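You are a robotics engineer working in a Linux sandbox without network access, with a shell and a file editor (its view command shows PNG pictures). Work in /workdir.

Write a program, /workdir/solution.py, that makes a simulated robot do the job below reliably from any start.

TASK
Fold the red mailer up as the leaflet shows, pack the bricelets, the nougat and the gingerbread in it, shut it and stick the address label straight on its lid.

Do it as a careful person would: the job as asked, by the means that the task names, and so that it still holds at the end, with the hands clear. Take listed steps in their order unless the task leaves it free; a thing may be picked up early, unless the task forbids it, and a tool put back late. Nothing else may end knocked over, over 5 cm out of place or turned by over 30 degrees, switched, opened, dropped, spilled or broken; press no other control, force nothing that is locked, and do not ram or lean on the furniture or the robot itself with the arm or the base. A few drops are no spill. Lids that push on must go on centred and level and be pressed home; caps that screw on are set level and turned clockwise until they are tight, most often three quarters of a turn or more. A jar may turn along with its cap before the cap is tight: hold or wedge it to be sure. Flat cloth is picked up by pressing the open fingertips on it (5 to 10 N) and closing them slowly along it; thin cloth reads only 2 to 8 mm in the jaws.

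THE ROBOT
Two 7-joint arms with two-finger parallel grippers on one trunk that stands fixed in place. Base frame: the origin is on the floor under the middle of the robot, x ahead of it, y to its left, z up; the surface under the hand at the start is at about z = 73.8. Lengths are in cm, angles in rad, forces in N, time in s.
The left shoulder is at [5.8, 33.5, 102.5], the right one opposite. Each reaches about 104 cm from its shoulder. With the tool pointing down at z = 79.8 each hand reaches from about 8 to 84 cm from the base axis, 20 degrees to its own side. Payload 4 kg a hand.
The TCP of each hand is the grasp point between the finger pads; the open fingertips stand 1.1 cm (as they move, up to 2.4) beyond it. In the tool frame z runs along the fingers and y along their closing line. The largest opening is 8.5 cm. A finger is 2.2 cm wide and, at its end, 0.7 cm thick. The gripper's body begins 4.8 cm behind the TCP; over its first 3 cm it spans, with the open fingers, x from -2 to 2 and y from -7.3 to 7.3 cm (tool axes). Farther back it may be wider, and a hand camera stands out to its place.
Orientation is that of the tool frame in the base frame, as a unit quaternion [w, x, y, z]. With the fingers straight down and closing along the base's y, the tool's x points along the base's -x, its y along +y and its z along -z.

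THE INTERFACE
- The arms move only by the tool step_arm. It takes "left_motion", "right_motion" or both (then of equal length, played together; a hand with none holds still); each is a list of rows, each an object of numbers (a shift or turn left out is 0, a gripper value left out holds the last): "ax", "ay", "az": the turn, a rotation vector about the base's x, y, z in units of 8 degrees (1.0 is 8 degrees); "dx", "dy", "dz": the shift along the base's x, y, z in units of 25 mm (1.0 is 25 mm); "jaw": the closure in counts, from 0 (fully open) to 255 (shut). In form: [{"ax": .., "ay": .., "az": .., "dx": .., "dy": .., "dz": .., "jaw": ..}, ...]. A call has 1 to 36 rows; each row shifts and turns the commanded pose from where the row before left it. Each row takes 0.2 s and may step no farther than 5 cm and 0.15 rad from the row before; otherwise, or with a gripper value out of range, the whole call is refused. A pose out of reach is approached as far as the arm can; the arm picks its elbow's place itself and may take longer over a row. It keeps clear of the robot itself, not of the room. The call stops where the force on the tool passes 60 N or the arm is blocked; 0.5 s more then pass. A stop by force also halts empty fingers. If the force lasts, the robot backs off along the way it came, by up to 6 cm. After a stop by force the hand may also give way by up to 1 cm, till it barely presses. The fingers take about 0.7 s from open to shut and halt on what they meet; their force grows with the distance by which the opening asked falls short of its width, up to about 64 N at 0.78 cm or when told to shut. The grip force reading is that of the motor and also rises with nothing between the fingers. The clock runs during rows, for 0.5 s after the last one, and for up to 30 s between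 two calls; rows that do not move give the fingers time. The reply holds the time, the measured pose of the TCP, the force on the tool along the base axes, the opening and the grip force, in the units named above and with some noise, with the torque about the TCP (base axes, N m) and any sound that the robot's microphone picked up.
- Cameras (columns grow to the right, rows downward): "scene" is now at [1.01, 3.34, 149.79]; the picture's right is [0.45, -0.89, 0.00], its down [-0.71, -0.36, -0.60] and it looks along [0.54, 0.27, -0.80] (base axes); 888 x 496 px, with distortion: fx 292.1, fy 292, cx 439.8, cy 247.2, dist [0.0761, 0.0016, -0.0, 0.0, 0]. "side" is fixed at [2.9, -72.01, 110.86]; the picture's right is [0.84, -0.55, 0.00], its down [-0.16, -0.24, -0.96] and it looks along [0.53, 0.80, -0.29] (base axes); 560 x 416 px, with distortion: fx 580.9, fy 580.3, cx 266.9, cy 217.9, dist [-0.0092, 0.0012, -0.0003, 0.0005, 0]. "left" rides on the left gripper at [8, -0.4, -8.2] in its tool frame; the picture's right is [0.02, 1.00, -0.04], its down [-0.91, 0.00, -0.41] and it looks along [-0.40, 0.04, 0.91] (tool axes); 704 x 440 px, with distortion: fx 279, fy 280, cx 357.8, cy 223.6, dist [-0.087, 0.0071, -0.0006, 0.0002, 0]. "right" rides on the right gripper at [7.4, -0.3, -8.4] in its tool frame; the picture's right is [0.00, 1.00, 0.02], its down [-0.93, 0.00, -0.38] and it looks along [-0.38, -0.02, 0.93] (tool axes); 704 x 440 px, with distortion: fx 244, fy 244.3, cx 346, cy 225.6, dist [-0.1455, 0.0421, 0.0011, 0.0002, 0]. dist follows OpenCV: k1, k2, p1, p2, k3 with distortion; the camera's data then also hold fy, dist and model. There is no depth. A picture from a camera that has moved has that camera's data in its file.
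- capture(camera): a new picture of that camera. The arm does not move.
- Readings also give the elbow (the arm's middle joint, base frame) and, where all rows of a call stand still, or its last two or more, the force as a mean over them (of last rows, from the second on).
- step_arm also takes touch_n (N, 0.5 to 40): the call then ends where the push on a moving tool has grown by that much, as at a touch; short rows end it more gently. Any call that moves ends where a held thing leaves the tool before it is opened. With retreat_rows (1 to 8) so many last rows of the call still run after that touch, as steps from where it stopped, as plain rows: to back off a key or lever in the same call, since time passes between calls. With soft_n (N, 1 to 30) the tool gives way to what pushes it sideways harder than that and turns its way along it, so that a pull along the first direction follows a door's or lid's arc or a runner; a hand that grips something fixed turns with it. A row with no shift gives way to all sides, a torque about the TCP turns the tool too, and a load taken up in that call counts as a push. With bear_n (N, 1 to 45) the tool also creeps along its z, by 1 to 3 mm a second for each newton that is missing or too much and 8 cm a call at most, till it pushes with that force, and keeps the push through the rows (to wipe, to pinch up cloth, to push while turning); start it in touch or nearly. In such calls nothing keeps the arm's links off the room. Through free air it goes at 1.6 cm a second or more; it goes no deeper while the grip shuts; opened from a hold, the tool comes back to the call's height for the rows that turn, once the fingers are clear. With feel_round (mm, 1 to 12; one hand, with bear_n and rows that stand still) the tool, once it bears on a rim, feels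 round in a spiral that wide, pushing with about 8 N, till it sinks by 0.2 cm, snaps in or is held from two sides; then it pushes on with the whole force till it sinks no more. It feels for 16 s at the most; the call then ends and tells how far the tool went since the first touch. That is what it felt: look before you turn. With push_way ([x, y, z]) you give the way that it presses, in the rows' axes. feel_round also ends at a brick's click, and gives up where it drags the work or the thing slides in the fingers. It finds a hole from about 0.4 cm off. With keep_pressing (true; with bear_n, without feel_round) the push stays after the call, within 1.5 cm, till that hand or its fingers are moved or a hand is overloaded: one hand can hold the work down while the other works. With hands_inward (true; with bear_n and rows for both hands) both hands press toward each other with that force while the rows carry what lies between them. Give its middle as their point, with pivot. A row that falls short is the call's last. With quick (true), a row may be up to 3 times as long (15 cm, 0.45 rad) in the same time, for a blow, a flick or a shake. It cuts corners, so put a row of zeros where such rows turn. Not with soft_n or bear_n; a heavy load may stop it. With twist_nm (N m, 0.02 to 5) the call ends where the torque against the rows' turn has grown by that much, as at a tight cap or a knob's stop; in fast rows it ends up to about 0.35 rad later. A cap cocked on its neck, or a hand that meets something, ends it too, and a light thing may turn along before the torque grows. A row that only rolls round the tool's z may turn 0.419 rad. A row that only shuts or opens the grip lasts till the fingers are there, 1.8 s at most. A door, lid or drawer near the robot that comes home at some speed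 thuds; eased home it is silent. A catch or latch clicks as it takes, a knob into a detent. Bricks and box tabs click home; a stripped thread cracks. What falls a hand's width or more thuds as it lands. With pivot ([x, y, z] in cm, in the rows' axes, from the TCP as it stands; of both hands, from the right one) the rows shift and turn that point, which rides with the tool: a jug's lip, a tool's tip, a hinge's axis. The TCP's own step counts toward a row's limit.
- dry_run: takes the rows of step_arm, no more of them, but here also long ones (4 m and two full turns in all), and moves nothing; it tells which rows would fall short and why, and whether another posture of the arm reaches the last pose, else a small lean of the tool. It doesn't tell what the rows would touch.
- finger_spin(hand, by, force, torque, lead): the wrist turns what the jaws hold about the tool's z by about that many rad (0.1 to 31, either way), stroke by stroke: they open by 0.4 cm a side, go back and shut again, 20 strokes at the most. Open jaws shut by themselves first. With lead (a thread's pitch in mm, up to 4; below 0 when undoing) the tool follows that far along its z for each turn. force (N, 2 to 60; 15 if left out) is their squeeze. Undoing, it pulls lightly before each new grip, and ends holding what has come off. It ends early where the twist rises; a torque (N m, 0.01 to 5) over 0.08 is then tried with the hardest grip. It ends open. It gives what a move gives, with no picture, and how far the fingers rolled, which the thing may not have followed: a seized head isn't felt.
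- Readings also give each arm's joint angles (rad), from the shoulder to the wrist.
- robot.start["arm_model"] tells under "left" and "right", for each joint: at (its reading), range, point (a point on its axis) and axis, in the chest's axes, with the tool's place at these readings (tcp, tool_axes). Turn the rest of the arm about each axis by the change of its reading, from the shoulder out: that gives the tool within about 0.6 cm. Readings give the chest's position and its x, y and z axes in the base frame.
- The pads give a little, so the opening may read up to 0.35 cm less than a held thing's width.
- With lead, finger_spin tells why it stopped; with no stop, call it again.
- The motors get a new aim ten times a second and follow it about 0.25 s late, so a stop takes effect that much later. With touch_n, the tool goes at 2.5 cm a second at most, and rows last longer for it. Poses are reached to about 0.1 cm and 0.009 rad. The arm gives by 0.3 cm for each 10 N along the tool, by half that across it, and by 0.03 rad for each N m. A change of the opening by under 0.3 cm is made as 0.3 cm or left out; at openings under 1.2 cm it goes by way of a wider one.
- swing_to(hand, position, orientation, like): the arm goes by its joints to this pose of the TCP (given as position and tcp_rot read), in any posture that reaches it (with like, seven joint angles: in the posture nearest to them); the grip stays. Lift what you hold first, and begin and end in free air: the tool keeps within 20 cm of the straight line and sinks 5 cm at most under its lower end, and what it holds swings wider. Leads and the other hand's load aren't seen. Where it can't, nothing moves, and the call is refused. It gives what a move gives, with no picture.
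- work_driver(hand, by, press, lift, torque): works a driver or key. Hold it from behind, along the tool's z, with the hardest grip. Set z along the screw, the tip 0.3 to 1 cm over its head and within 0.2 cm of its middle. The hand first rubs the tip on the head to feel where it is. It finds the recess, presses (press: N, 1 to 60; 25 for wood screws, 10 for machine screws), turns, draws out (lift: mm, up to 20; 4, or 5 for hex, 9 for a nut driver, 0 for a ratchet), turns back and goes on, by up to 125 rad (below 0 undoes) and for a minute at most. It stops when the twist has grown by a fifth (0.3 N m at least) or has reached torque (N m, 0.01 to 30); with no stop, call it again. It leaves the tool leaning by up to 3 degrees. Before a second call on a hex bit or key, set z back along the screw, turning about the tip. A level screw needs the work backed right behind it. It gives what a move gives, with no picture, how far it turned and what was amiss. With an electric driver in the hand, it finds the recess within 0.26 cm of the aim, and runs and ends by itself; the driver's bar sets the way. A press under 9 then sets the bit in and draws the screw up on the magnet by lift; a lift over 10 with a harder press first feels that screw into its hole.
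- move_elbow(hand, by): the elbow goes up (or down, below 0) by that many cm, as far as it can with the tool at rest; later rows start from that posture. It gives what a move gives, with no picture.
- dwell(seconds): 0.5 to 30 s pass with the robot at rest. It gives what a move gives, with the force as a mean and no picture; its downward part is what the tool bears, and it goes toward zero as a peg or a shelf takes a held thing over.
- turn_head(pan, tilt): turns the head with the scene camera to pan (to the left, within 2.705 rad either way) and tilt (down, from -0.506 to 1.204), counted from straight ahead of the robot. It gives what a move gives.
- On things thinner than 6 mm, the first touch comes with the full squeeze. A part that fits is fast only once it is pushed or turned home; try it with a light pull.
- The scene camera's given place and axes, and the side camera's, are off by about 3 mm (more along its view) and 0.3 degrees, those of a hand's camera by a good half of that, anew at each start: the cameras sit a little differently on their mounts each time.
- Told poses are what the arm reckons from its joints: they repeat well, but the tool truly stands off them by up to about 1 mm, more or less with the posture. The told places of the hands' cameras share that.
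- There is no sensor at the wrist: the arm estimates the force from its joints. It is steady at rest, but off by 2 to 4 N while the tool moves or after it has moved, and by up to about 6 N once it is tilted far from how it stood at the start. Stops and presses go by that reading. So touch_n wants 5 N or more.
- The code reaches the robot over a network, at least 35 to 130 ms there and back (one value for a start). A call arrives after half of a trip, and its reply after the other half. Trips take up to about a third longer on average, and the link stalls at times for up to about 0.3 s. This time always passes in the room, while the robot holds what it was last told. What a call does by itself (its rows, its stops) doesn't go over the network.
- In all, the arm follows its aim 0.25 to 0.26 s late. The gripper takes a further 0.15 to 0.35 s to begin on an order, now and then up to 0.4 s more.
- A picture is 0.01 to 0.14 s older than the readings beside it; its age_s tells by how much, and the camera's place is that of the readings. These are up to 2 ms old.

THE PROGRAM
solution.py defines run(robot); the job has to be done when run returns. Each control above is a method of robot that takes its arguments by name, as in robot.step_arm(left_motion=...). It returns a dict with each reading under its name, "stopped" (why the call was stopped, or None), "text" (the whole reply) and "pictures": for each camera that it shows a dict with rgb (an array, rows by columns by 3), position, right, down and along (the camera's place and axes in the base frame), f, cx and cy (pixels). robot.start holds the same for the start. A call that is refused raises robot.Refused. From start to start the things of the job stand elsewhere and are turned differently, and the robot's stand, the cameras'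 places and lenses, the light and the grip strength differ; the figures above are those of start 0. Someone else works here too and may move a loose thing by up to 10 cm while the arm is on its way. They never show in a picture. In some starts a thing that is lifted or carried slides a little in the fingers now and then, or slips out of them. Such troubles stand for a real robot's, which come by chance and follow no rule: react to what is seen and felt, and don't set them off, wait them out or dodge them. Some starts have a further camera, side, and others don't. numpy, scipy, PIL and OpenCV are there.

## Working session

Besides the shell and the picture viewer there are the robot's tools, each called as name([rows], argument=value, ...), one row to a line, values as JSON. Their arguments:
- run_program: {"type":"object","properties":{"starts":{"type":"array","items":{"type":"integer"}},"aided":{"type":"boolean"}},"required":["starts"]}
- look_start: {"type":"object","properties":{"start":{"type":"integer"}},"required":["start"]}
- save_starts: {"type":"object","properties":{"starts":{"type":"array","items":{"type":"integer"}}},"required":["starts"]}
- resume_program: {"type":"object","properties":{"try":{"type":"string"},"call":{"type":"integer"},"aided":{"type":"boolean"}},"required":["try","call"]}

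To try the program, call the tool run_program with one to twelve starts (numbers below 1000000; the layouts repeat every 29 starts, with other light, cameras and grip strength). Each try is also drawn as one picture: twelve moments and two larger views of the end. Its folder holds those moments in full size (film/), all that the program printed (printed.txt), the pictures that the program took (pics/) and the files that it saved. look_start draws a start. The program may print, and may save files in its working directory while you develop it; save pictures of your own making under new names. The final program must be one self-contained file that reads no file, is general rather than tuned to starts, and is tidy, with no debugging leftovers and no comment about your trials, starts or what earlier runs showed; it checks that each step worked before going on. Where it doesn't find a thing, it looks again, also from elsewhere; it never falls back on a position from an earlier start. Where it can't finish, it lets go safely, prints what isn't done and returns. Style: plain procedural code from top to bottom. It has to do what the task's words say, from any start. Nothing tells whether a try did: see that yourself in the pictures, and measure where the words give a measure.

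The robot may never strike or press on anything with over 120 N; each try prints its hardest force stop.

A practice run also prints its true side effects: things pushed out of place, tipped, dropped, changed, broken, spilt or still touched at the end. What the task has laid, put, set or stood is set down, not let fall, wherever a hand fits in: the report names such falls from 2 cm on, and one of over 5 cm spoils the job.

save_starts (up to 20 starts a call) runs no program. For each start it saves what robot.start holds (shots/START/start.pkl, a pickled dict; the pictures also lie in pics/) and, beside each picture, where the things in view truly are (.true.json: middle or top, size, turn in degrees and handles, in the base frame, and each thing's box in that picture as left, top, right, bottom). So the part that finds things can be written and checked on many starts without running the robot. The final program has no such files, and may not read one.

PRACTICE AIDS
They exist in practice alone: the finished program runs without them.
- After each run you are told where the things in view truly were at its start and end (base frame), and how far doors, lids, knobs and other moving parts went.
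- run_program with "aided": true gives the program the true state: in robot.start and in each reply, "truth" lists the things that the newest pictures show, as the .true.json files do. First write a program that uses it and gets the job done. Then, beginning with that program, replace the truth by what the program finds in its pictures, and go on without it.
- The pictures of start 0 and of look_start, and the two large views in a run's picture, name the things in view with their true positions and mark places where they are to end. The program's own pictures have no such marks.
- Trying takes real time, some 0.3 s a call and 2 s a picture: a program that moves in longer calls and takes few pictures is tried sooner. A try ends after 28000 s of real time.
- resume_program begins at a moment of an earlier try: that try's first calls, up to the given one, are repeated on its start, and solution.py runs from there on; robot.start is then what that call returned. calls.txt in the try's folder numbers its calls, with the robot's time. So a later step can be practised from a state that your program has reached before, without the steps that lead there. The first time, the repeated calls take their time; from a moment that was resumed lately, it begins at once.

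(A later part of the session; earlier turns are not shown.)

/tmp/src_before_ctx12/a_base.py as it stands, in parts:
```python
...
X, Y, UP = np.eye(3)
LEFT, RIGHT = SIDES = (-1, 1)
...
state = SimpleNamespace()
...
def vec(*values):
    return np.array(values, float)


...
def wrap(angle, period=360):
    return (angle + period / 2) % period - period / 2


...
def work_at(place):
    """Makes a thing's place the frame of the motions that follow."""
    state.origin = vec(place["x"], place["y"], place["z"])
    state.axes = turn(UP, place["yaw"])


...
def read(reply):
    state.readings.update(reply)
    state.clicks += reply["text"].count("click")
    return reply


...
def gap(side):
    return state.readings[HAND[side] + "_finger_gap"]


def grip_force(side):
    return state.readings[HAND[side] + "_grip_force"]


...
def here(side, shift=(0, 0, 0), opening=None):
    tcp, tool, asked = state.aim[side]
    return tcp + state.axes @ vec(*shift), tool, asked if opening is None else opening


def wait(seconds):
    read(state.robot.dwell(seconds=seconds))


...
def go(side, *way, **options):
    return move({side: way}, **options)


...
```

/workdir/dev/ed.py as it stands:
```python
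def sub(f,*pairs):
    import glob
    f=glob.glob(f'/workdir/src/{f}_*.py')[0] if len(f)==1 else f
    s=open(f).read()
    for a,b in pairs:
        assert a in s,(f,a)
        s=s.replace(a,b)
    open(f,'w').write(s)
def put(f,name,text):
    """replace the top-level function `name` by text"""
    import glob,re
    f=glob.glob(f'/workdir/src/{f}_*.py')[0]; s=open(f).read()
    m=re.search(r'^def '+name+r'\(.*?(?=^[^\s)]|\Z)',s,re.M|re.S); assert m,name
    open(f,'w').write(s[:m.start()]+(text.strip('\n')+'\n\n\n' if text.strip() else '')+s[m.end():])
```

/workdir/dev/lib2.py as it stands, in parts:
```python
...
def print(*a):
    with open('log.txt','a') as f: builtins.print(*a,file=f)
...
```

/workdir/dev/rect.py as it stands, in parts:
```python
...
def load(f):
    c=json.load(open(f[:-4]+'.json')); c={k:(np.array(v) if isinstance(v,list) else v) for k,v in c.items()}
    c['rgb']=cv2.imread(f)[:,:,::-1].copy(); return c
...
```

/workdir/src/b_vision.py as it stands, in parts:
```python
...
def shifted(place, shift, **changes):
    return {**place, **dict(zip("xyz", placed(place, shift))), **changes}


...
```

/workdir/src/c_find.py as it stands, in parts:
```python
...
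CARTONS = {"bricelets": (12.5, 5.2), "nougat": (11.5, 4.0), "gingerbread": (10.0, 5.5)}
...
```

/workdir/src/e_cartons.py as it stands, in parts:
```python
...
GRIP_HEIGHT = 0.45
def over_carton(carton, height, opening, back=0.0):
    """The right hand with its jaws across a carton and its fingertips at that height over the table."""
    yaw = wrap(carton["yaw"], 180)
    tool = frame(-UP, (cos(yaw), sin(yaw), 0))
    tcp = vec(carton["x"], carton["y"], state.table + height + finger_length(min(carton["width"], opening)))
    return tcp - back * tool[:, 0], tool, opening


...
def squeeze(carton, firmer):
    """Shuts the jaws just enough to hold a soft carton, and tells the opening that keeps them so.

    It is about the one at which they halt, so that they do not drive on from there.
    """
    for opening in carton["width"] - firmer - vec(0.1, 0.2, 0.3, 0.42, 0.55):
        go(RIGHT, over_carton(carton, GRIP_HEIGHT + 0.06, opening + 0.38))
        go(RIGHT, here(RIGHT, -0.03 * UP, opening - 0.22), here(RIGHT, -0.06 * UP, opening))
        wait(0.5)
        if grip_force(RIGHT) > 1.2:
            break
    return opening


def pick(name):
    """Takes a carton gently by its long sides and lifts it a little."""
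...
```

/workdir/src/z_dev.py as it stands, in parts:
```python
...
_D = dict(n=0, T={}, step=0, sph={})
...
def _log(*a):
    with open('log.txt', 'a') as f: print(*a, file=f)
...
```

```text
truly, parts that move: red mailer front wall turns from 90 (shut) to 0 (open) degrees: 0 at the start, -34.7 to 125.6 on the way, 89.4 at the end; red mailer right front ear turns from 90 (shut) to 0 (open) degrees: -0 at the start, -0 to 160.9 on the way, 89.5 at the end; red mailer left front ear turns from 90 (shut) to 0 (open) degrees: -0 at the start, -0 to 160.6 on the way, 89.5 at the end; red mailer right outer wall turns from 90 (shut) to 0 (open) degrees: -0 at the start, -0.4 to 90.3 on the way, 89.6 at the end; red mailer back wall turns from 90 (shut) to 0 (open) degrees: -0 at the start, -0.4 to 153.9 on the way, 90.6 at the end; red mailer left outer wall turns from 90 (shut) to 0 (open) degrees: -0 at the start, -4.4 to 90.3 on the way, 89.7 at the end; red mailer right wall top turns from 90 (shut) to 0 (open) degrees: 0 at the start, -0.2 to 104 on the way, 88.9 at the end; red mailer left wall top turns from 90 (shut) to 0 (open) degrees: 0 at the start, 0 to 103.9 on the way, 89.7 at the end
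The mailer is folded, packed, shut and labelled.

start 127: the program ran to its end; ended at 798 s after 395 calls; force stops 0; side effects: none; picture: runs/071_start127/film.png
truly, at the start (base frame, cm): red mailer middle [40.8, 0.8, 73.3], turned -42.0 degrees; bricelets middle [37.3, -37.5, 74.1], turned -167.0 degrees; red mailer inside top [41.1, 1.1, 73.4], turned -42.0 degrees; nougat middle [47.5, -32.9, 74.0], turned -87.0 degrees; gingerbread middle [58.5, -29.9, 74.0], turned 169.0 degrees; address label middle [38.3, 37.5, 80.7], turned -69.0 degrees; red mailer back wall middle [47.2, 7.8, 73.3], turned to -0.0 degrees (shut 90.0, open 0.0); red mailer lid middle [53.5, 14.7, 73.3], turned to 0.0 degrees (shut 90.0, open 0.0); red mailer right lid wing middle [61.8, 7.2, 73.3], turned to 0.0 degrees (shut 90.0, open 0.0); red mailer right back ear middle [55.8, -0.2, 73.3], turned to 0.0 degrees (shut 90.0, open 0.0); red mailer tuck flap middle [59.6, 21.4, 73.3], turned to -0.0 degrees (shut 90.0, open 0.0); red mailer right outer wall middle [50.4, -7.9, 73.3], turned to -0.0 degrees (shut 90.0, open 0.0); red mailer left lid wing middle [45.2, 22.3, 73.3], turned to 0.0 degrees (shut 90.0, open 0.0); red mailer left back ear middle [38.4, 15.6, 73.3], turned to 0.0 degrees (shut 90.0, open 0.0); red mailer right wall top middle [53.3, -10.5, 73.3], turned to 0.0 degrees (shut 90.0, open 0.0); red mailer right inner wall middle [56.0, -13.0, 73.3], turned to 0.0 degrees (shut 90.0, open 0.0)
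truly, at the end (base frame, cm): red mailer middle [53.4, 2.0, 73.3], turned -93.0 degrees; bricelets middle [54.1, 2.1, 74.3], turned -92.0 degrees; red mailer inside top [53.8, 2.0, 73.4], turned -93.0 degrees; nougat middle [53.4, 2.1, 75.9], turned 87.0 degrees; gingerbread middle [53.2, 2.3, 77.3], turned -93.0 degrees; address label middle [53.3, 0.1, 80.4], turned -93.0 degrees; red mailer left wall top middle [53.9, 11.2, 80.5], turned to 88.3 degrees (shut 90.0, open 0.0); red mailer left front ear middle [50.6, 11.3, 76.8], turned to 89.5 degrees (shut 90.0, open 0.0); red mailer left lid wing middle [53.9, 10.2, 77.6], turned to 96.8 degrees (shut 90.0, open 0.0); red mailer left outer wall middle [53.9, 11.4, 76.9], turned to 89.7 degrees (shut 90.0, open 0.0); red mailer left inner wall middle [53.9, 10.9, 77.0], turned to 91.9 degrees (shut 90.0, open 0.0); red mailer lid middle [53.4, 2.0, 80.3], turned to 91.5 degrees (shut 90.0, open 0.0); red mailer left back ear middle [57.1, 11.0, 76.7], turned to 89.5 degrees (shut 90.0, open 0.0); red mailer front wall middle [47.5, 2.4, 76.9], turned to 89.4 degrees (shut 90.0, open 0.0); red mailer tuck flap middle [47.7, 2.3, 76.8], turned to 88.1 degrees (shut 90.0, open 0.0); red mailer back wall middle [59.2, 1.7, 76.9], turned to 90.6 degrees (shut 90.0, open 0.0)
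truly, parts that move: red mailer back wall turns from 90 (shut) to 0 (open) degrees: -0 at the start, -0 to 155.6 on the way, 90.6 at the end; red mailer lid turns from 90 (shut) to 0 (open) degrees: 0 at the start, -14.5 to 91.5 on the way, 91.5 at the end; red mailer right lid wing turns from 90 (shut) to 0 (open) degrees: 0 at the start, 0 to 168.7 on the way, 96.2 at the end; red mailer right back ear turns from 90 (shut) to 0 (open) degrees: 0 at the start, -40.7 to 161.1 on the way, 89.5 at the end; red mailer tuck flap turns from 90 (shut) to 0 (open) degrees: -0 at the start, -0 to 111.2 on the way, 88.1 at the end; red mailer right outer wall turns from 90 (shut) to 0 (open) degrees: -0 at the start, -0.6 to 90.3 on the way, 89.6 at the end; red mailer left lid wing turns from 90 (shut) to 0 (open) degrees: 0 at the start, 0 to 168.9 on the way, 96.8 at the end; red mailer left back ear turns from 90 (shut) to 0 (open) degrees: 0 at the start, -40.7 to 165.7 on the way, 89.5 at the end
The mailer is folded, packed, shut and labelled.

start 128: the program ran to its end; ended at 810 s after 413 calls; force stops 0; side effects: none; picture: runs/071_start128/film.png
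truly, at the start (base frame, cm): red mailer middle [58.2, -9.6, 74.1], turned -69.0 degrees; bricelets middle [53.4, -46.5, 74.8], turned -130.0 degrees; red mailer inside top [58.5, -9.4, 74.2], turned -69.0 degrees; nougat middle [67.1, -40.3, 74.7], turned 104.0 degrees; gingerbread middle [77.0, -37.4, 74.8], turned -118.0 degrees; address label middle [53.9, 30.5, 81.5], turned -96.0 degrees; red mailer left wall top middle [52.2, 6.1, 74.1], turned to 0.0 degrees (shut 90.0, open 0.0); red mailer left inner wall middle [50.8, 9.7, 74.1], turned to 0.0 degrees (shut 90.0, open 0.0); red mailer left front ear middle [45.3, -1.9, 74.1], turned to -0.0 degrees (shut 90.0, open 0.0); red mailer left outer wall middle [53.5, 2.5, 74.1], turned to -0.0 degrees (shut 90.0, open 0.0); red mailer left back ear middle [62.7, 4.7, 74.1], turned to 0.0 degrees (shut 90.0, open 0.0); red mailer front wall middle [49.4, -12.9, 74.1], turned to 0.0 degrees (shut 90.0, open 0.0); label feeder middle [57.7, 30.1, 77.7], turned -96.0 degrees; red mailer back wall middle [67.0, -6.2, 74.1], turned to -0.0 degrees (shut 90.0, open 0.0); red mailer left lid wing middle [71.8, 7.7, 74.1], turned to 0.0 degrees (shut 90.0, open 0.0); red mailer right front ear middle [53.6, -23.8, 74.1], turned to -0.0 degrees (shut 90.0, open 0.0)
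truly, at the end (base frame, cm): red mailer middle [54.9, -6.1, 74.1], turned -88.0 degrees; bricelets middle [55.2, -6.1, 75.0], turned -90.0 degrees; red mailer inside top [55.3, -6.1, 74.2], turned -88.0 degrees; nougat middle [54.6, -6.3, 76.6], turned -89.0 degrees; gingerbread middle [54.4, -6.3, 78.2], turned -89.0 degrees; address label middle [55.4, -8.3, 81.2], turned -86.0 degrees; red mailer left wall top middle [54.5, 3.0, 81.3], turned to 88.2 degrees (shut 90.0, open 0.0); red mailer left lid wing middle [54.6, 2.1, 78.3], turned to 96.4 degrees (shut 90.0, open 0.0); red mailer left front ear middle [51.3, 2.9, 77.5], turned to 89.5 degrees (shut 90.0, open 0.0); red mailer left outer wall middle [54.5, 3.2, 77.7], turned to 89.6 degrees (shut 90.0, open 0.0); red mailer left inner wall middle [54.6, 2.7, 77.7], turned to 91.2 degrees (shut 90.0, open 0.0); red mailer left back ear middle [57.7, 3.1, 77.5], turned to 89.5 degrees (shut 90.0, open 0.0); red mailer lid middle [54.9, -6.1, 81.1], turned to 91.5 degrees (shut 90.0, open 0.0); red mailer front wall middle [49.0, -6.4, 77.6], turned to 89.4 degrees (shut 90.0, open 0.0); red mailer tuck flap middle [49.2, -6.3, 77.5], turned to 88.1 degrees (shut 90.0, open 0.0); red mailer back wall middle [60.7, -5.9, 77.7], turned to 90.6 degrees (shut 90.0, open 0.0)
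truly, parts that move: red mailer left wall top turns from 90 (shut) to 0 (open) degrees: 0 at the start, -0.2 to 103.5 on the way, 88.2 at the end; red mailer left inner wall turns from 90 (shut) to 0 (open) degrees: 0 at the start, -0.2 to 102.2 on the way, 91.2 at the end; red mailer left front ear turns from 90 (shut) to 0 (open) degrees: -0 at the start, -0.1 to 160.2 on the way, 89.5 at the end; red mailer left outer wall turns from 90 (shut) to 0 (open) degrees: -0 at the start, -4.3 to 90.3 on the way, 89.6 at the end; red mailer left back ear turns from 90 (shut) to 0 (open) degrees: 0 at the start, -33 to 167.3 on the way, 89.5 at the end; red mailer front wall turns from 90 (shut) to 0 (open) degrees: 0 at the start, -35.9 to 127.1 on the way, 89.4 at the end; red mailer back wall turns from 90 (shut) to 0 (open) degrees: -0 at the start, -1 to 154.7 on the way, 90.6 at the end; red mailer left lid wing turns from 90 (shut) to 0 (open) degrees: 0 at the start, 0 to 167.6 on the way, 96.4 at the end
The mailer is folded, packed, shut and labelled.

start 131: the program ran to its end; ended at 808 s after 404 calls; force stops 0; side effects: none; picture: runs/071_start131/film.png
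truly, at the start (base frame, cm): red mailer middle [49.5, -10.8, 73.6], turned -118.0 degrees; bricelets middle [40.4, -52.2, 74.3], turned 169.0 degrees; red mailer inside top [49.9, -10.9, 73.7], turned -118.0 degrees; nougat middle [49.9, -43.7, 74.3], turned -85.0 degrees; gingerbread middle [59.1, -52.5, 74.3], turned 116.0 degrees; address label middle [52.9, 27.4, 81.0], turned -116.0 degrees; red mailer front wall middle [41.2, -6.3, 73.6], turned to 0.0 degrees (shut 90.0, open 0.0); red mailer left front ear middle [46.8, 3.9, 73.6], turned to -0.0 degrees (shut 90.0, open 0.0); red mailer right front ear middle [35.9, -16.8, 73.6], turned to -0.0 degrees (shut 90.0, open 0.0); red mailer left outer wall middle [55.6, 0.7, 73.6], turned to -0.0 degrees (shut 90.0, open 0.0); red mailer left wall top middle [57.4, 4.1, 73.6], turned to 0.0 degrees (shut 90.0, open 0.0); red mailer right outer wall middle [43.5, -22.2, 73.6], turned to -0.0 degrees (shut 90.0, open 0.0); red mailer left inner wall middle [59.2, 7.4, 73.6], turned to 0.0 degrees (shut 90.0, open 0.0); red mailer right wall top middle [41.7, -25.6, 73.6], turned to 0.0 degrees (shut 90.0, open 0.0); red mailer back wall middle [57.9, -15.2, 73.6], turned to -0.0 degrees (shut 90.0, open 0.0); red mailer right inner wall middle [39.9, -28.9, 73.6], turned to 0.0 degrees (shut 90.0, open 0.0)
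truly, at the end (base frame, cm): red mailer middle [53.1, -11.5, 73.6], turned -88.0 degrees; bricelets middle [53.4, -11.3, 74.5], turned -88.0 degrees; red mailer inside top [53.5, -11.5, 73.7], turned -88.0 degrees; nougat middle [52.8, -11.5, 76.2], turned 92.0 degrees; gingerbread middle [52.6, -11.6, 77.9], turned -88.0 degrees; address label middle [53.2, -13.6, 80.7], turned -87.0 degrees; red mailer left wall top middle [52.8, -2.4, 80.8], turned to 88.7 degrees (shut 90.0, open 0.0); red mailer left front ear middle [49.5, -2.5, 77.1], turned to 89.5 degrees (shut 90.0, open 0.0); red mailer left lid wing middle [52.9, -3.6, 77.9], turned to 101.9 degrees (shut 90.0, open 0.0); red mailer left outer wall middle [52.8, -2.2, 77.2], turned to 89.6 degrees (shut 90.0, open 0.0); red mailer left inner wall middle [52.8, -2.7, 77.3], turned to 90.7 degrees (shut 90.0, open 0.0); red mailer lid middle [53.1, -11.5, 80.6], turned to 91.5 degrees (shut 90.0, open 0.0); red mailer left back ear middle [56.0, -2.3, 77.0], turned to 89.5 degrees (shut 90.0, open 0.0); red mailer front wall middle [47.2, -11.7, 77.2], turned to 89.4 degrees (shut 90.0, open 0.0); red mailer tuck flap middle [47.4, -11.7, 77.1], turned to 88.1 degrees (shut 90.0, open 0.0); red mailer back wall middle [58.9, -11.4, 77.2], turned to 90.6 degrees (shut 90.0, open 0.0)
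truly, parts that move: red mailer front wall turns from 90 (shut) to 0 (open) degrees: 0 at the start, -34.9 to 127.1 on the way, 89.4 at the end; red mailer left front ear turns from 90 (shut) to 0 (open) degrees: -0 at the start, -0 to 162.8 on the way, 89.5 at the end; red mailer right front ear turns from 90 (shut) to 0 (open) degrees: -0 at the start, -0 to 158.7 on the way, 89.5 at the end; red mailer left outer wall turns from 90 (shut) to 0 (open) degrees: -0 at the start, -4.1 to 90.3 on the way, 89.6 at the end; red mailer left wall top turns from 90 (shut) to 0 (open) degrees: 0 at the start, 0 to 103.2 on the way, 88.7 at the end; red mailer right outer wall turns from 90 (shut) to 0 (open) degrees: -0 at the start, -0.3 to 90.2 on the way, 89.7 at the end; red mailer left inner wall turns from 90 (shut) to 0 (open) degrees: 0 at the start, 0 to 102.7 on the way, 90.7 at the end; red mailer right wall top turns from 90 (shut) to 0 (open) degrees: 0 at the start, -0.1 to 102.7 on the way, 89.4 at the end
The mailer is folded, packed, shut and labelled.
```

```bash
cd /workdir; dev/lifts 071 | cut -c1-900
```

```text
116 b5.2 5.08/10.2 5.08/9.0 5.08/9.1 | n3.8 3.65/7.8 3.65/8.0 3.65/7.8 | g5.2 5.16/8.6 5.16/8.7 5.16/8.2 | b5.2 5.08/8.6 5.08/9.0 5.08/8.8 5.08/8.8 | n3.8 3.81/0.1 CRACK 3.81/0.0 4.08/0.1 3.81/0.0 3.81/0.2 3.81/0.0 3.67/0.1 3.67/0.0 3.67/0.1 3.48/0.1 3.48/0.1 3.81/0.0 3.40/0.0 3.40/0.1 3.40/0.0 | n3.8 3.75/0.2 3.75/0.1 4.05/0.0 3.75/0.1 3.75/0.0 3.75/0.1 3.65/0.1 3.65/0.2 3.65/0.0 3.43/0.1 3.43/0.1 3.73/0.1 3.32/0.0 3.32/0.2 3.32/0.0 | n3.8 3.51/0.0 3.51/0.1 4.05/0.3 3.43/0.0 3.43/0.0 3.92/0.1 3.51/0.1 3.51/0.1 3.83/0.0 3.43/0.1 3.43/0.0 3.73/0.0 3.27/0.1 3.27/0.0 3.27/0.0 | n3.8 3.73/0.1 3.73/0.1 4.05/0.0 3.65/0.1 3.59/0.1 3.92/0.2 3.51/0.1 3.51/0.1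 3.81/0.2 3.40/0.1 3.40/0.0 3.40/0.1 3.32/0.0 3.32/0.0 3.32/0.0 | n3.8 3.73/0.2 3.73/0.0 4.00/0.1 3.59/0.0 3.59/0.1 3.92/0.3 3.51/0.0 3.51/0.1 3.51/0.0 3.13/0.1 3.40/0.0 3.40/0.2 3.24/0.1 3.24/0.0 3.24/0.1 | n3.8 3.59/0.1 3.59/0.0 3.92/0.0 3.
117 b5.2 5.20/0.1 5.20/0.0 5.20/0.1 4.93/5.0 4.93/5.3 4.93/5.4 | n3.8 3.60/4.7 3.60/4.6 3.55/4.4 | g5.2 5.09/6.7 5.09/6.1 5.04/6.3 | b5.2 5.20/0.1 5.20/0.1 5.20/0.1 4.93/4.9 4.93/5.3 4.93/5.3 4.93/5.1 | n3.8 3.81/0.2 3.81/0.2 3.81/0.0 3.47/4.8 3.47/4.8 3.47/4.8 3.47/4.2 | g5.2 5.04/6.3 5.04/6.9 5.04/6.7 5.04/6.0
118 b5.2 5.04/7.8 5.04/7.8 5.04/6.9 | n3.9 3.83/0.0 CRACK 3.83/0.1 4.16/0.1 3.72/0.0 3.72/0.1 4.04/0.0 3.72/0.5 3.72/0.1 3.72/0.1 3.52/0.3 3.52/0.0 3.83/0.0 3.41/0.0 3.45/0.0 3.45/0.1 | n3.9 3.87/0.0 3.87/0.0 3.87/0.0 3.80/0.1 3.80/0.0 3.80/0.0 3.68/0.6 3.68/0.2 3.68/0.1 3.48/0.0 3.48/0.1 3.76/0.1 3.35/0.1 3.35/0.1 3.35/0.1 | n3.9 3.56/0.0 3.56/0.1 4.04/0.1 3.64/0.1 3.64/0.0 3.96/0.0 3.56/0.1 3.56/0.1 3.83/0.0 3.45/0.1 3.45/0.1 3.76/0.0 3.35/0.0 3.35/0.1 3.35/0.1 | n3.9 3.72/0.1 3.72/0.0 4.04/0.0 3.64/0.1 3.64/0.1 3.93/0.0 3.52/0.0 3.52/0.0 3.83/0.0 3.41/0.0 3.41/0.1 3.72/0.1 3.31/0.3 3.31/0.2 3.31/0.0 | n3.9 3.72/0.1 3.72/0.0 4.00/0.1 3.60/0.1 3.64/0.0 3.93/0.1 3.52/0.4 3.52/0.0 3.83/0.1 3.41/0.0 3.45/0.0 3.45/0.1 3.04/0.1 3.04/0.0 3.04/0.1 | n3.9 3.72/0.0 3.72/0.1 3.72/0.1 3.64/0.0 3.64/0.1 3.64/0.1 3.52/0.0 3.52/0.1 3.52/0.1 3.31/0.1 3.31/0.0 3.60/0.1 3.24/0.0 3.24/0.1 3.24/0.0 | n3.9
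119 b5.2 5.16/5.8 5.16/5.2 5.16/4.8 | g5.7 5.64/7.0 5.64/7.5 5.64/7.0 | b5.2 5.16/5.1 5.16/5.1 5.16/5.2 5.16/4.8 | n3.7 3.67/4.0 3.67/3.8 3.67/3.8 3.67/3.5 | g5.7 5.64/5.0 5.64/5.9 5.64/5.1 5.64/5.1
120 n4.3 4.13/7.9 4.13/8.3 4.13/7.7 | g5.4 5.28/8.4 5.28/8.8 5.28/8.3 | b5.2 5.11/9.1 5.11/8.8 5.11/8.7 5.11/9.0 | n4.3 4.13/9.5 4.13/10.0 4.13/9.2 4.13/10.2 | g5.4 5.28/8.5 5.28/7.6 5.28/7.8 5.28/7.9
121 n3.9 3.82/9.1 3.82/9.7 3.82/8.7 | b5.2 5.15/6.9 5.15/6.6 5.15/6.5 5.15/6.2 | n3.9 3.82/10.6 3.82/10.2 3.82/10.5 3.82/10.0 | g5.5 5.50/11.1 5.50/11.2 5.50/11.1 5.50/11.8
123 n3.9 3.75/4.1 3.75/4.3 3.75/3.8 | g5.4 5.28/4.9 5.31/5.1 5.28/4.9 | b5.2 5.25/0.0 5.25/0.1 5.25/0.0 4.92/4.5 4.92/4.7 4.92/4.2 4.92/4.6 | n3.9 3.75/4.4 3.75/4.0 3.75/4.4 3.75/4.0 | g5.4 5.25/6.3 5.25/6.0 5.25/5.8 5.25/6.0
124 b5.2 5.15/6.0 5.15/5.4 5.12/5.9 5.12/6.1 | n4.0 3.88/5.2 3.88/4.7 3.88/4.6 3.88/4.9 | g5.5 5.49/5.6 5.49/5.2 5.49/5.8 5.49/5.2
126 b5.2 5.19/2.2 5.19/2.5 5.19/2.3 5.19/2.4 | n3.9 3.82/9.4 3.82/10.3 3.82/9.7 3.82/10.1 | g5.6 5.58/8.5 5.58/8.7 5.58/9.1 5.58/8.7
127 b5.2 5.08/12.3 5.08/11.9 5.08/11.3 5.08/11.1 | n3.9 3.68/9.2 3.63/10.0 3.63/9.8 3.63/9.0 | g5.9 5.73/12.0 5.73/11.1 5.73/10.7 5.73/10.6
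128 n4.1 3.92/4.8 3.92/5.4 3.92/5.0 | b5.2 5.08/6.3 5.08/6.5 5.08/6.1 5.08/5.9 | n4.1 3.96/3.8 3.96/4.3 3.96/4.2 3.96/4.1 | g5.5 5.36/7.5 5.36/7.5 5.36/7.1 5.36/7.2
131 b5.2 5.17/5.2 5.17/5.4 5.17/5.0 5.17/4.4 | n3.8 3.72/6.2 3.72/6.8 3.72/7.5 3.72/7.4 | g5.1 5.12/6.4 5.12/6.7 5.12/6.7 5.12/6.2
```

```bash
cd /workdir && for s in 116 118; do grep -B16 -m1 'crack' runs/071_start$s/log.txt | sed -E 's/ \| \(.*//' | cut -c1-170; echo; done; grep -B9 -m4 ' squeeze:' runs/071_start116/log.txt | tail -10 | sed -E 's/ \| \(.*//' | cut -c1-170;  grep -m6 ' squeeze:' runs/071_start116/log.txt | tail -2 | cut -c1-60; python3 -c "
import pickle
for s in (116,117,123,126): print(s,pickle.load(open(f'runs/071_start{s}/state8.pkl','rb'))['widths'])"
```

```text
#261 lay_in:953 R(-0.0 -2.0 12.0) g2.57/0.1 F(1 1 -1)
#262 lay_in:954 R(6.0 -2.0 12.0) g8.53/0.0 F(-0 -1 -0)
#263 pack:975 R(25.9 -1.9 12.0) g8.53/0.0 F(2 -1 0)
STEP 8 pack ('nougat',) call 263 t 477.2 [-0.634, 0.579, -1.22, 1.41, 0.541, 1.517, 2.588] [-0.216, 0.651, -0.742, 1.775, 0.606, 0.864, 0.801]
#264 pick:894 R(31.6 -17.2 12.1) g8.53/0.1 F(0 0 1)
=nougat x=42.41 y=-27.56 z=75.36 length=11.1 width=3.94 yaw=0.3 fit=1.00 | err (0.0 -0.1 0.8) 0.3 [11.0, 3.8, 1.6] t0
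#266 pick:906 R(32.1 -11.0 3.7) g5.40/0.1 F(1 -0 -0)
=nougat x=42.53 y=-27.57 z=75.36 length=11.1 width=3.84 yaw=0.2 fit=1.00 | err (0.1 -0.1 0.8) 0.2 [11.0, 3.8, 1.6] t0
#268 pick:908 R(32.2 -11.0 0.8) g5.40/0.1 F(1 1 1)
#269 gauge:865 R(32.2 -11.0 0.7) g4.72/0.1 F(1 1 1)
#270 gauge:867 R(33.0 -10.9 0.5) g4.72/0.1 F(0 -0 -1)
=nougat x=42.56 y=-27.98 z=75.36 length=11.1 width=3.83 yaw=0.0 fit=0.95 | err (0.2 -0.1 0.8) 0.0 [11.0, 3.8, 1.6] t0
#272 gauge:867 R(31.3 -10.9 0.6) g4.67/0.1 F(1 -1 -1)
=nougat x=42.48 y=-27.22 z=75.36 length=11.2 width=3.83 yaw=0.8 fit=1.00 | err (0.1 -0.1 0.8) 0.8 [11.0, 3.8, 1.6] t0
#274 squeeze:881 R(31.7 -10.9 0.5) g4.21/0.0 F(1 -1 1)
#275 squeeze:882 R(31.8 -10.9 0.4) g3.81/0.1 F(1 -1 -1)
!TEXT heard: crack

#42 set_aside:925 R(36.8 16.5 0.6) g6.60/0.1 F(-0 3 0)
#43 set_aside:926 R(36.8 16.6 6.7) g6.60/0.1 F(1 1 -2)
#44 find_again:835 R(19.3 8.2 30.5) g8.48/0.1 F(0 2 -1)
=bricelets x=51.95 y=-49.07 z=76.53 length=13.3 width=5.15 yaw=0.8 fit=0.95 | err (-0.5 0.2 0.7) -0.2 [12.5, 5.2, 1.7] t0
#46 pick:894 R(16.2 15.2 11.5) g8.48/0.0 F(1 1 1)
=nougat x=59.74 y=-35.64 z=76.53 length=11.3 width=4.07 yaw=103.1 fit=1.00 | err (-0.1 0.1 0.8) 0.1 [11.1, 3.9, 1.6] t0
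#48 pick:906 R(21.4 19.2 3.4) g5.53/0.0 F(-1 1 2)
=nougat x=59.72 y=-35.74 z=76.53 length=11.4 width=4.01 yaw=103.3 fit=1.00 | err (-0.1 -0.0 0.8) 0.3 [11.1, 3.9, 1.6] t0
#50 pick:908 R(21.5 19.2 0.4) g5.53/0.0 F(0 1 2)
#51 gauge:865 R(21.5 19.2 0.3) g4.80/0.0 F(0 1 2)
#52 gauge:867 R(21.1 20.0 0.3) g4.80/0.0 F(1 4 1)
=nougat x=60.15 y=-35.70 z=76.53 length=11.5 width=3.98 yaw=103.1 fit=1.00 | err (-0.0 0.0 0.8) 0.1 [11.1, 3.9, 1.6] t0
#54 gauge:867 R(21.9 18.5 0.3) g4.80/0.1 F(-0 2 -0)
=nougat x=59.40 y=-35.86 z=76.53 length=11.4 width=3.98 yaw=103.5 fit=0.95 | err (-0.0 -0.1 0.8) 0.5 [11.1, 3.9, 1.6] t0
#56 squeeze:881 R(21.7 18.8 0.3) g4.20/0.1 F(1 1 0)
#57 squeeze:882 R(21.7 18.9 0.2) g3.83/0.0 F(2 1 1)
!TEXT heard: crack

=nougat x=46.80 y=-25.98 z=75.36 length=11.1 width=3.99 yaw=56.0 fit=1.00 | err (-0.0 -0.1 0.8) 0.0 [11.0, 3.8, 1.6] t0
#48 pick:906 R(37.1 2.6 3.6) g5.40/0.0 F(0 -1 -0)
=nougat x=46.84 y=-25.94 z=75.36 length=11.2 width=3.91 yaw=56.0 fit=1.00 | err (0.0 -0.0 0.8) -0.0 [11.0, 3.8, 1.6] t0
#50 pick:908 R(37.1 2.5 0.4) g5.40/0.1 F(0 -0 -0)
#51 gauge:865 R(37.1 2.5 0.3) g4.72/0.2 F(1 0 0)
#52 gauge:867 R(37.6 3.3 0.3) g4.72/0.0 F(0 -0 -1)
=nougat x=47.28 y=-26.07 z=75.36 length=11.2 width=3.89 yaw=56.2 fit=1.00 | err (0.1 0.0 0.8) 0.2 [11.0, 3.8, 1.6] t0
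#54 gauge:867 R(36.5 1.9 0.3) g4.72/0.0 F(2 0 -1)
=nougat x=46.55 y=-25.56 z=75.36 length=11.2 width=3.90 yaw=56.5 fit=1.00 | err (0.2 0.0 0.8) 0.5 [11.0, 3.8, 1.6] t0
#56 squeeze:881 R(36.8 2.3 0.2) g4.13/0.2 F(1 -1 -0)
#57 squeeze:882 R(36.8 2.3 0.2) g3.65/7.8 F(1 -1 0) | (0.3 -
#58 squeeze:883 L(-18.6 9.6 30.6) g8.53/0.0 F(0 -0 0) R(36.8
116 {'bricelets': np.float64(5.230985884480696), 'nougat': np.float64(3.8682129187312415), 'gingerbread': np.float64(5.252349446300968)}
117 {'bricelets': np.float64(5.171268118445363), 'nougat': np.float64(3.7857375349790217), 'gingerbread': np.float64(5.19799541997033)}
123 {'nougat': np.float64(3.928054715618877), 'gingerbread': np.float64(5.457391416753339), 'bricelets': np.float64(5.218010429386163)}
126 {'bricelets': np.float64(5.211122777599591)}
```

```bash
cd /workdir && cat > /tmp/e.py <<'E'
import glob,re,collections,numpy as np
for f in sorted(glob.glob('runs/068_*/log.txt')):
    T=collections.defaultdict(list)
    print(f[5:-8],*[l.strip() for l in open(f) if l.startswith(('FMAX','FIRST'))])
    for l in open(f):
        if l.startswith('EXP'):
            p=l.split(); m=re.match(r'([0-9.]+)/([0-9.]+)',p[7]); T[float(p[4]),float(p[5])].append((float(m[2]),float(m[1])-float(p[3])))
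    for d1 in (0.15,0.22,0.29,0.36):
        print('  d1',d1,' | '.join(f"s2 {s2}: "+(lambda a:f"F{np.median(a[a[:,0]>1,0]) if (a[:,0]>1).any() else 0:.0f} max{a[:,0].max():.0f} rel{(a[:,0]<1).sum()}/{len(a)}")(np.array(T[d1,s2])) for s2 in (-0.08,-0.02,0.04,0.14) if T[d1,s2]))
E
python3 /tmp/e.py; grep AIR runs/068_start46/log.txt; for s in 116 117 118 119 120 121 123 124 126 127 128 131; do echo -n "$s:$(grep -m1 -o 'R([^)]*) g0.0[0-9]/[0-9.]*' runs/071_start$s/log.txt | sed 's/.*\///') "; done
```

```text
068_start36 FMAX 0.00/48.8 FIRST bricelets 5.20 5.08/13.2 FIRST nougat 3.92 3.76/13.1 FIRST gingerbread 5.40 5.32/15.4
  d1 0.15 s2 -0.08: F7 max9 rel0/6 | s2 -0.02: F8 max14 rel0/14 | s2 0.04: F9 max9 rel0/3
  d1 0.22 s2 -0.08: F10 max11 rel1/6 | s2 -0.02: F10 max12 rel0/7 | s2 0.04: F9 max11 rel0/8
  d1 0.29 s2 -0.08: F13 max14 rel1/8 | s2 -0.02: F13 max15 rel0/16 | s2 0.04: F13 max15 rel0/11
  d1 0.36 s2 -0.08: F14 max14 rel7/8 | s2 -0.02: F15 max20 rel2/20 | s2 0.04: F18 max18 rel1/5 | s2 0.14: F15 max17 rel0/5
068_start46 FMAX 0.00/75.5 FIRST bricelets 5.24 5.12/20.3 FIRST nougat 4.20 4.09/19.2 FIRST gingerbread 5.38 5.27/17.9
  d1 0.15 s2 -0.08: F13 max21 rel0/12 | s2 -0.02: F12 max20 rel0/13 | s2 0.04: F12 max19 rel0/5
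  d1 0.22 s2 -0.08: F16 max21 rel0/14 | s2 -0.02: F17 max25 rel0/9 | s2 0.04: F15 max22 rel0/10
  d1 0.29 s2 -0.08: F18 max21 rel3/9 | s2 -0.02: F18 max28 rel0/14 | s2 0.04: F23 max27 rel0/11
  d1 0.36 s2 -0.08: F3 max3 rel10/11 | s2 -0.02: F23 max28 rel3/19 | s2 0.04: F16 max26 rel0/8 | s2 0.14: F20 max24 rel1/4
068_start9 FMAX 0.00/49.4 FIRST bricelets 5.22 5.11/9.6 FIRST nougat 4.15 4.00/12.3 FIRST gingerbread 5.10 5.00/11.1
  d1 0.15 s2 -0.08: F8 max9 rel0/9 | s2 -0.02: F8 max10 rel1/14 | s2 0.04: F8 max10 rel0/3
  d1 0.22 s2 -0.08: F10 max12 rel0/10 | s2 -0.02: F10 max15 rel0/6 | s2 0.04: F10 max12 rel1/9
  d1 0.29 s2 -0.08: F14 max16 rel1/9 | s2 -0.02: F14 max16 rel0/13 | s2 0.04: F14 max17 rel0/11
  d1 0.36 s2 -0.08: F16 max19 rel4/11 | s2 -0.02: F17 max19 rel0/15 | s2 0.04: F18 max19 rel0/10
068_start93 FMAX 0.00/19.0 FIRST bricelets 5.21 5.21/1.4 FIRST nougat 3.87 3.74/5.2 FIRST gingerbread 5.63 5.60/1.5
  d1 0.15 s2 -0.08: F4 max6 rel0/12 | s2 -0.02: F5 max6 rel0/13 | s2 0.04: F4 max6 rel0/6
  d1 0.22 s2 -0.08: F5 max6 rel1/13 | s2 -0.02: F5 max6 rel1/9 | s2 0.04: F6 max6 rel1/10
  d1 0.29 s2 -0.08: F7 max7 rel4/8 | s2 -0.02: F6 max7 rel2/15 | s2 0.04: F6 max7 rel1/11
  d1 0.36 s2 -0.08: F0 max0 rel11/11 | s2 -0.02: F6 max7 rel13/20 | s2 0.04: F2 max2 rel3/7 | s2 0.14: F4 max9 rel0/7
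AIR 5>4.99/0.2 4.9>4.99/0.0 4.8>4.68/0.1 4.7>4.71/0.4 4.6>4.71/0.1 4.5>4.40/0.1 4.4>4.40/0.1
AIR 5.5>5.49/0.4 5.3>5.49/0.0 5.3>5.49/0.0 5.3>5.49/0.0 5.1>5.08/0.1 5.1>5.08/0.1 5.3>5.39/0.3 5.3>5.39/0.0
AIR 6>6.01/0.0 (5.4, 5.5)>5.36/0.0 5.5>5.36/0.1 5.6>5.67/0.0 5.7>5.67/0.1
AIR 6.5>6.48/0.1 (5.9, 6.1)>6.20/0.0 6.1>6.17/0.1 6.1>6.20/0.4
116:65.1 117:54.4 118: 119:20.1 120:51.1 121:49.7 123:27.7 124:26.3 126:31.5 127:66.8 128:45.8 131:21.8 
```

```bash
cd /workdir && for f in $(grep -l -i 'crack\|[0-9]C' runs/0[3-6]*/log.txt | head -40); do n=$(grep -c 'crack' $f); echo -n "$(echo $f | cut -d/ -f2):$n "; done; echo; for r in 036 037 042; do for f in $(grep -l crack runs/${r}_*/log.txt); do echo $f; grep -B7 crack $f | grep -o 'R([^)]*) g[0-9./]*\|crack\|^=[a-z]*\|\[[0-9., ]*\]' | sed 's/R([^)]*) g//' | tr '\n' ' ' | cut -c1-500; echo; done; done
```

```text
036_start0:3 041_start0:2 042_start0:2 043_start1:1 044_start0:3 044_start1:2 045_start0:3 045_start1:2 046_start0:2 050_start8:1 050_start9:1 054_start36:1 059_start16:1 060_start16:3 060_start60:3 061_start16:3 062_start15:3 062_start16:3 062_start31:3 062_start60:3 063_start16:3 063_start60:1 067_start46:1 068_start36:2 068_start46:2 068_start9:2 
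runs/036_start0/log.txt
5.47/0 =nougat [11.0, 3.8, 1.6] 5.47/0 4.19/0 3.80/0 3.60/5 3.20/7 crack 6.71/0 =bricelets [12.5, 5.2, 1.7] 6.71/0 5.40/0 5.17/2 4.84/5 4.55/6 crack 6.84/0 =gingerbread [9.5, 5.2, 1.6] 6.84/0 5.56/1 5.24/0 4.97/7 4.72/8 crack 

runs/042_start0/log.txt
8.51/0.0 =bricelets [12.5, 5.2, 1.7] 6.80/0.0 =bricelets [12.5, 5.2, 1.7] 6.80/0.1 4.52/29.7 crack 3.73/1.1 5.04/0.0 3.76/1.0 5.04/0.1 3.73/2.4 5.08/0.2 3.11/24.3 crack 
```

```bash
cd /workdir && python3 - <<'E'
exec(open('dev/ed.py').read())
sub('e',('vec(0.1, 0.2, 0.3, 0.42, 0.55)','vec(0.18, 0.28, 0.4, 0.55)'),('opening + 0.38','opening + 0.42'))
E
cat > src/x_exp.py <<'E'
def make_room():
    import random
    work_at(state.box); rnd = random.Random(7)
    def now(): return f"{gap(RIGHT):.2f}/{grip_force(RIGHT):.1f}" + ('C' if 'crack' in state.readings['text'] else '')
    go(RIGHT, here(RIGHT, opening=0)); wait(0.5); _log('FMAX', now())
    for name in CARTONS:
        try: s = pick(name)
        except Trouble: continue
        first, W = now(), s['width']
        go(RIGHT, over_carton(s, 0.45, state.aim[RIGHT][2]))
        _log('FIRST', name, f"{W:.2f}", _D['T'][name]['size'][1], first)
        for k, D in enumerate([0.40] * 45 + [0.48] * 8 + [0.56] * 5 + [0.64] * 3 + [0.75, 0.9]):
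            w = W + (rnd.gauss(0, 0.03) if D < 0.45 else 0); c = shifted(s, (0, rnd.gauss(0, 0.05), 0), yaw=s['yaw'] + rnd.gauss(0, 0.4))
            if abs(wrap(c['yaw'], 180) - wrap(s['yaw'], 180)) > 10: c['yaw'] = s['yaw']
            go(RIGHT, here(RIGHT, 0.06 * UP, W + 0.26))
            go(RIGHT, over_carton(c, GRIP_HEIGHT + 0.06, W + 0.26))
            go(RIGHT, here(RIGHT, -0.03 * UP, w - D), here(RIGHT, -0.06 * UP, w - D + 0.22)); a = now()
            wait(0.5); b = now()
            _log('EXP', name[0], k, D, f"{w - D:.2f}", a, b)
            if 'C' in a + b: break
        go(RIGHT, here(RIGHT, opening=W + 1.2)); go(RIGHT, here(RIGHT, (0, 0, 9)))
def holding(): return True


E
dev/mk 1
cat > dev/ex <<'E'
#!/usr/bin/env python3
import glob,re,sys,collections,numpy as np
for f in sorted(glob.glob(f'/workdir/runs/{sys.argv[1]}_*/log.txt')):
    L=open(f).read().split('\n'); print(f.split('start')[1][:-8],*[l for l in L if l.startswith('FMAX')])
    for l in L:
        if l.startswith('FIRST'):
            p=l.split(); E=[x.split() for x in L if x.startswith('EXP '+p[1][0])]; T=collections.defaultdict(list)
            for e in E: T[e[3]].append([float(x) for x in e[-1].strip('C').split('/')])
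            print('  ',p[1][0],*p[2:],'|',*[(lambda a,h:f"{D}:{np.median(a[h,0]) if h.any() else 0:.2f}/{np.median(a[h,1]) if h.any() else 0:.0f}^{a[:,1].max():.0f}"+(f"r{(~h).sum()}" if (~h).any() else ''))(np.array(v),np.array(v)[:,1]>1) for D,v in T.items()],'| last',*E[-1][2:])
E
chmod +x dev/ex
```

```text
(no output)
```

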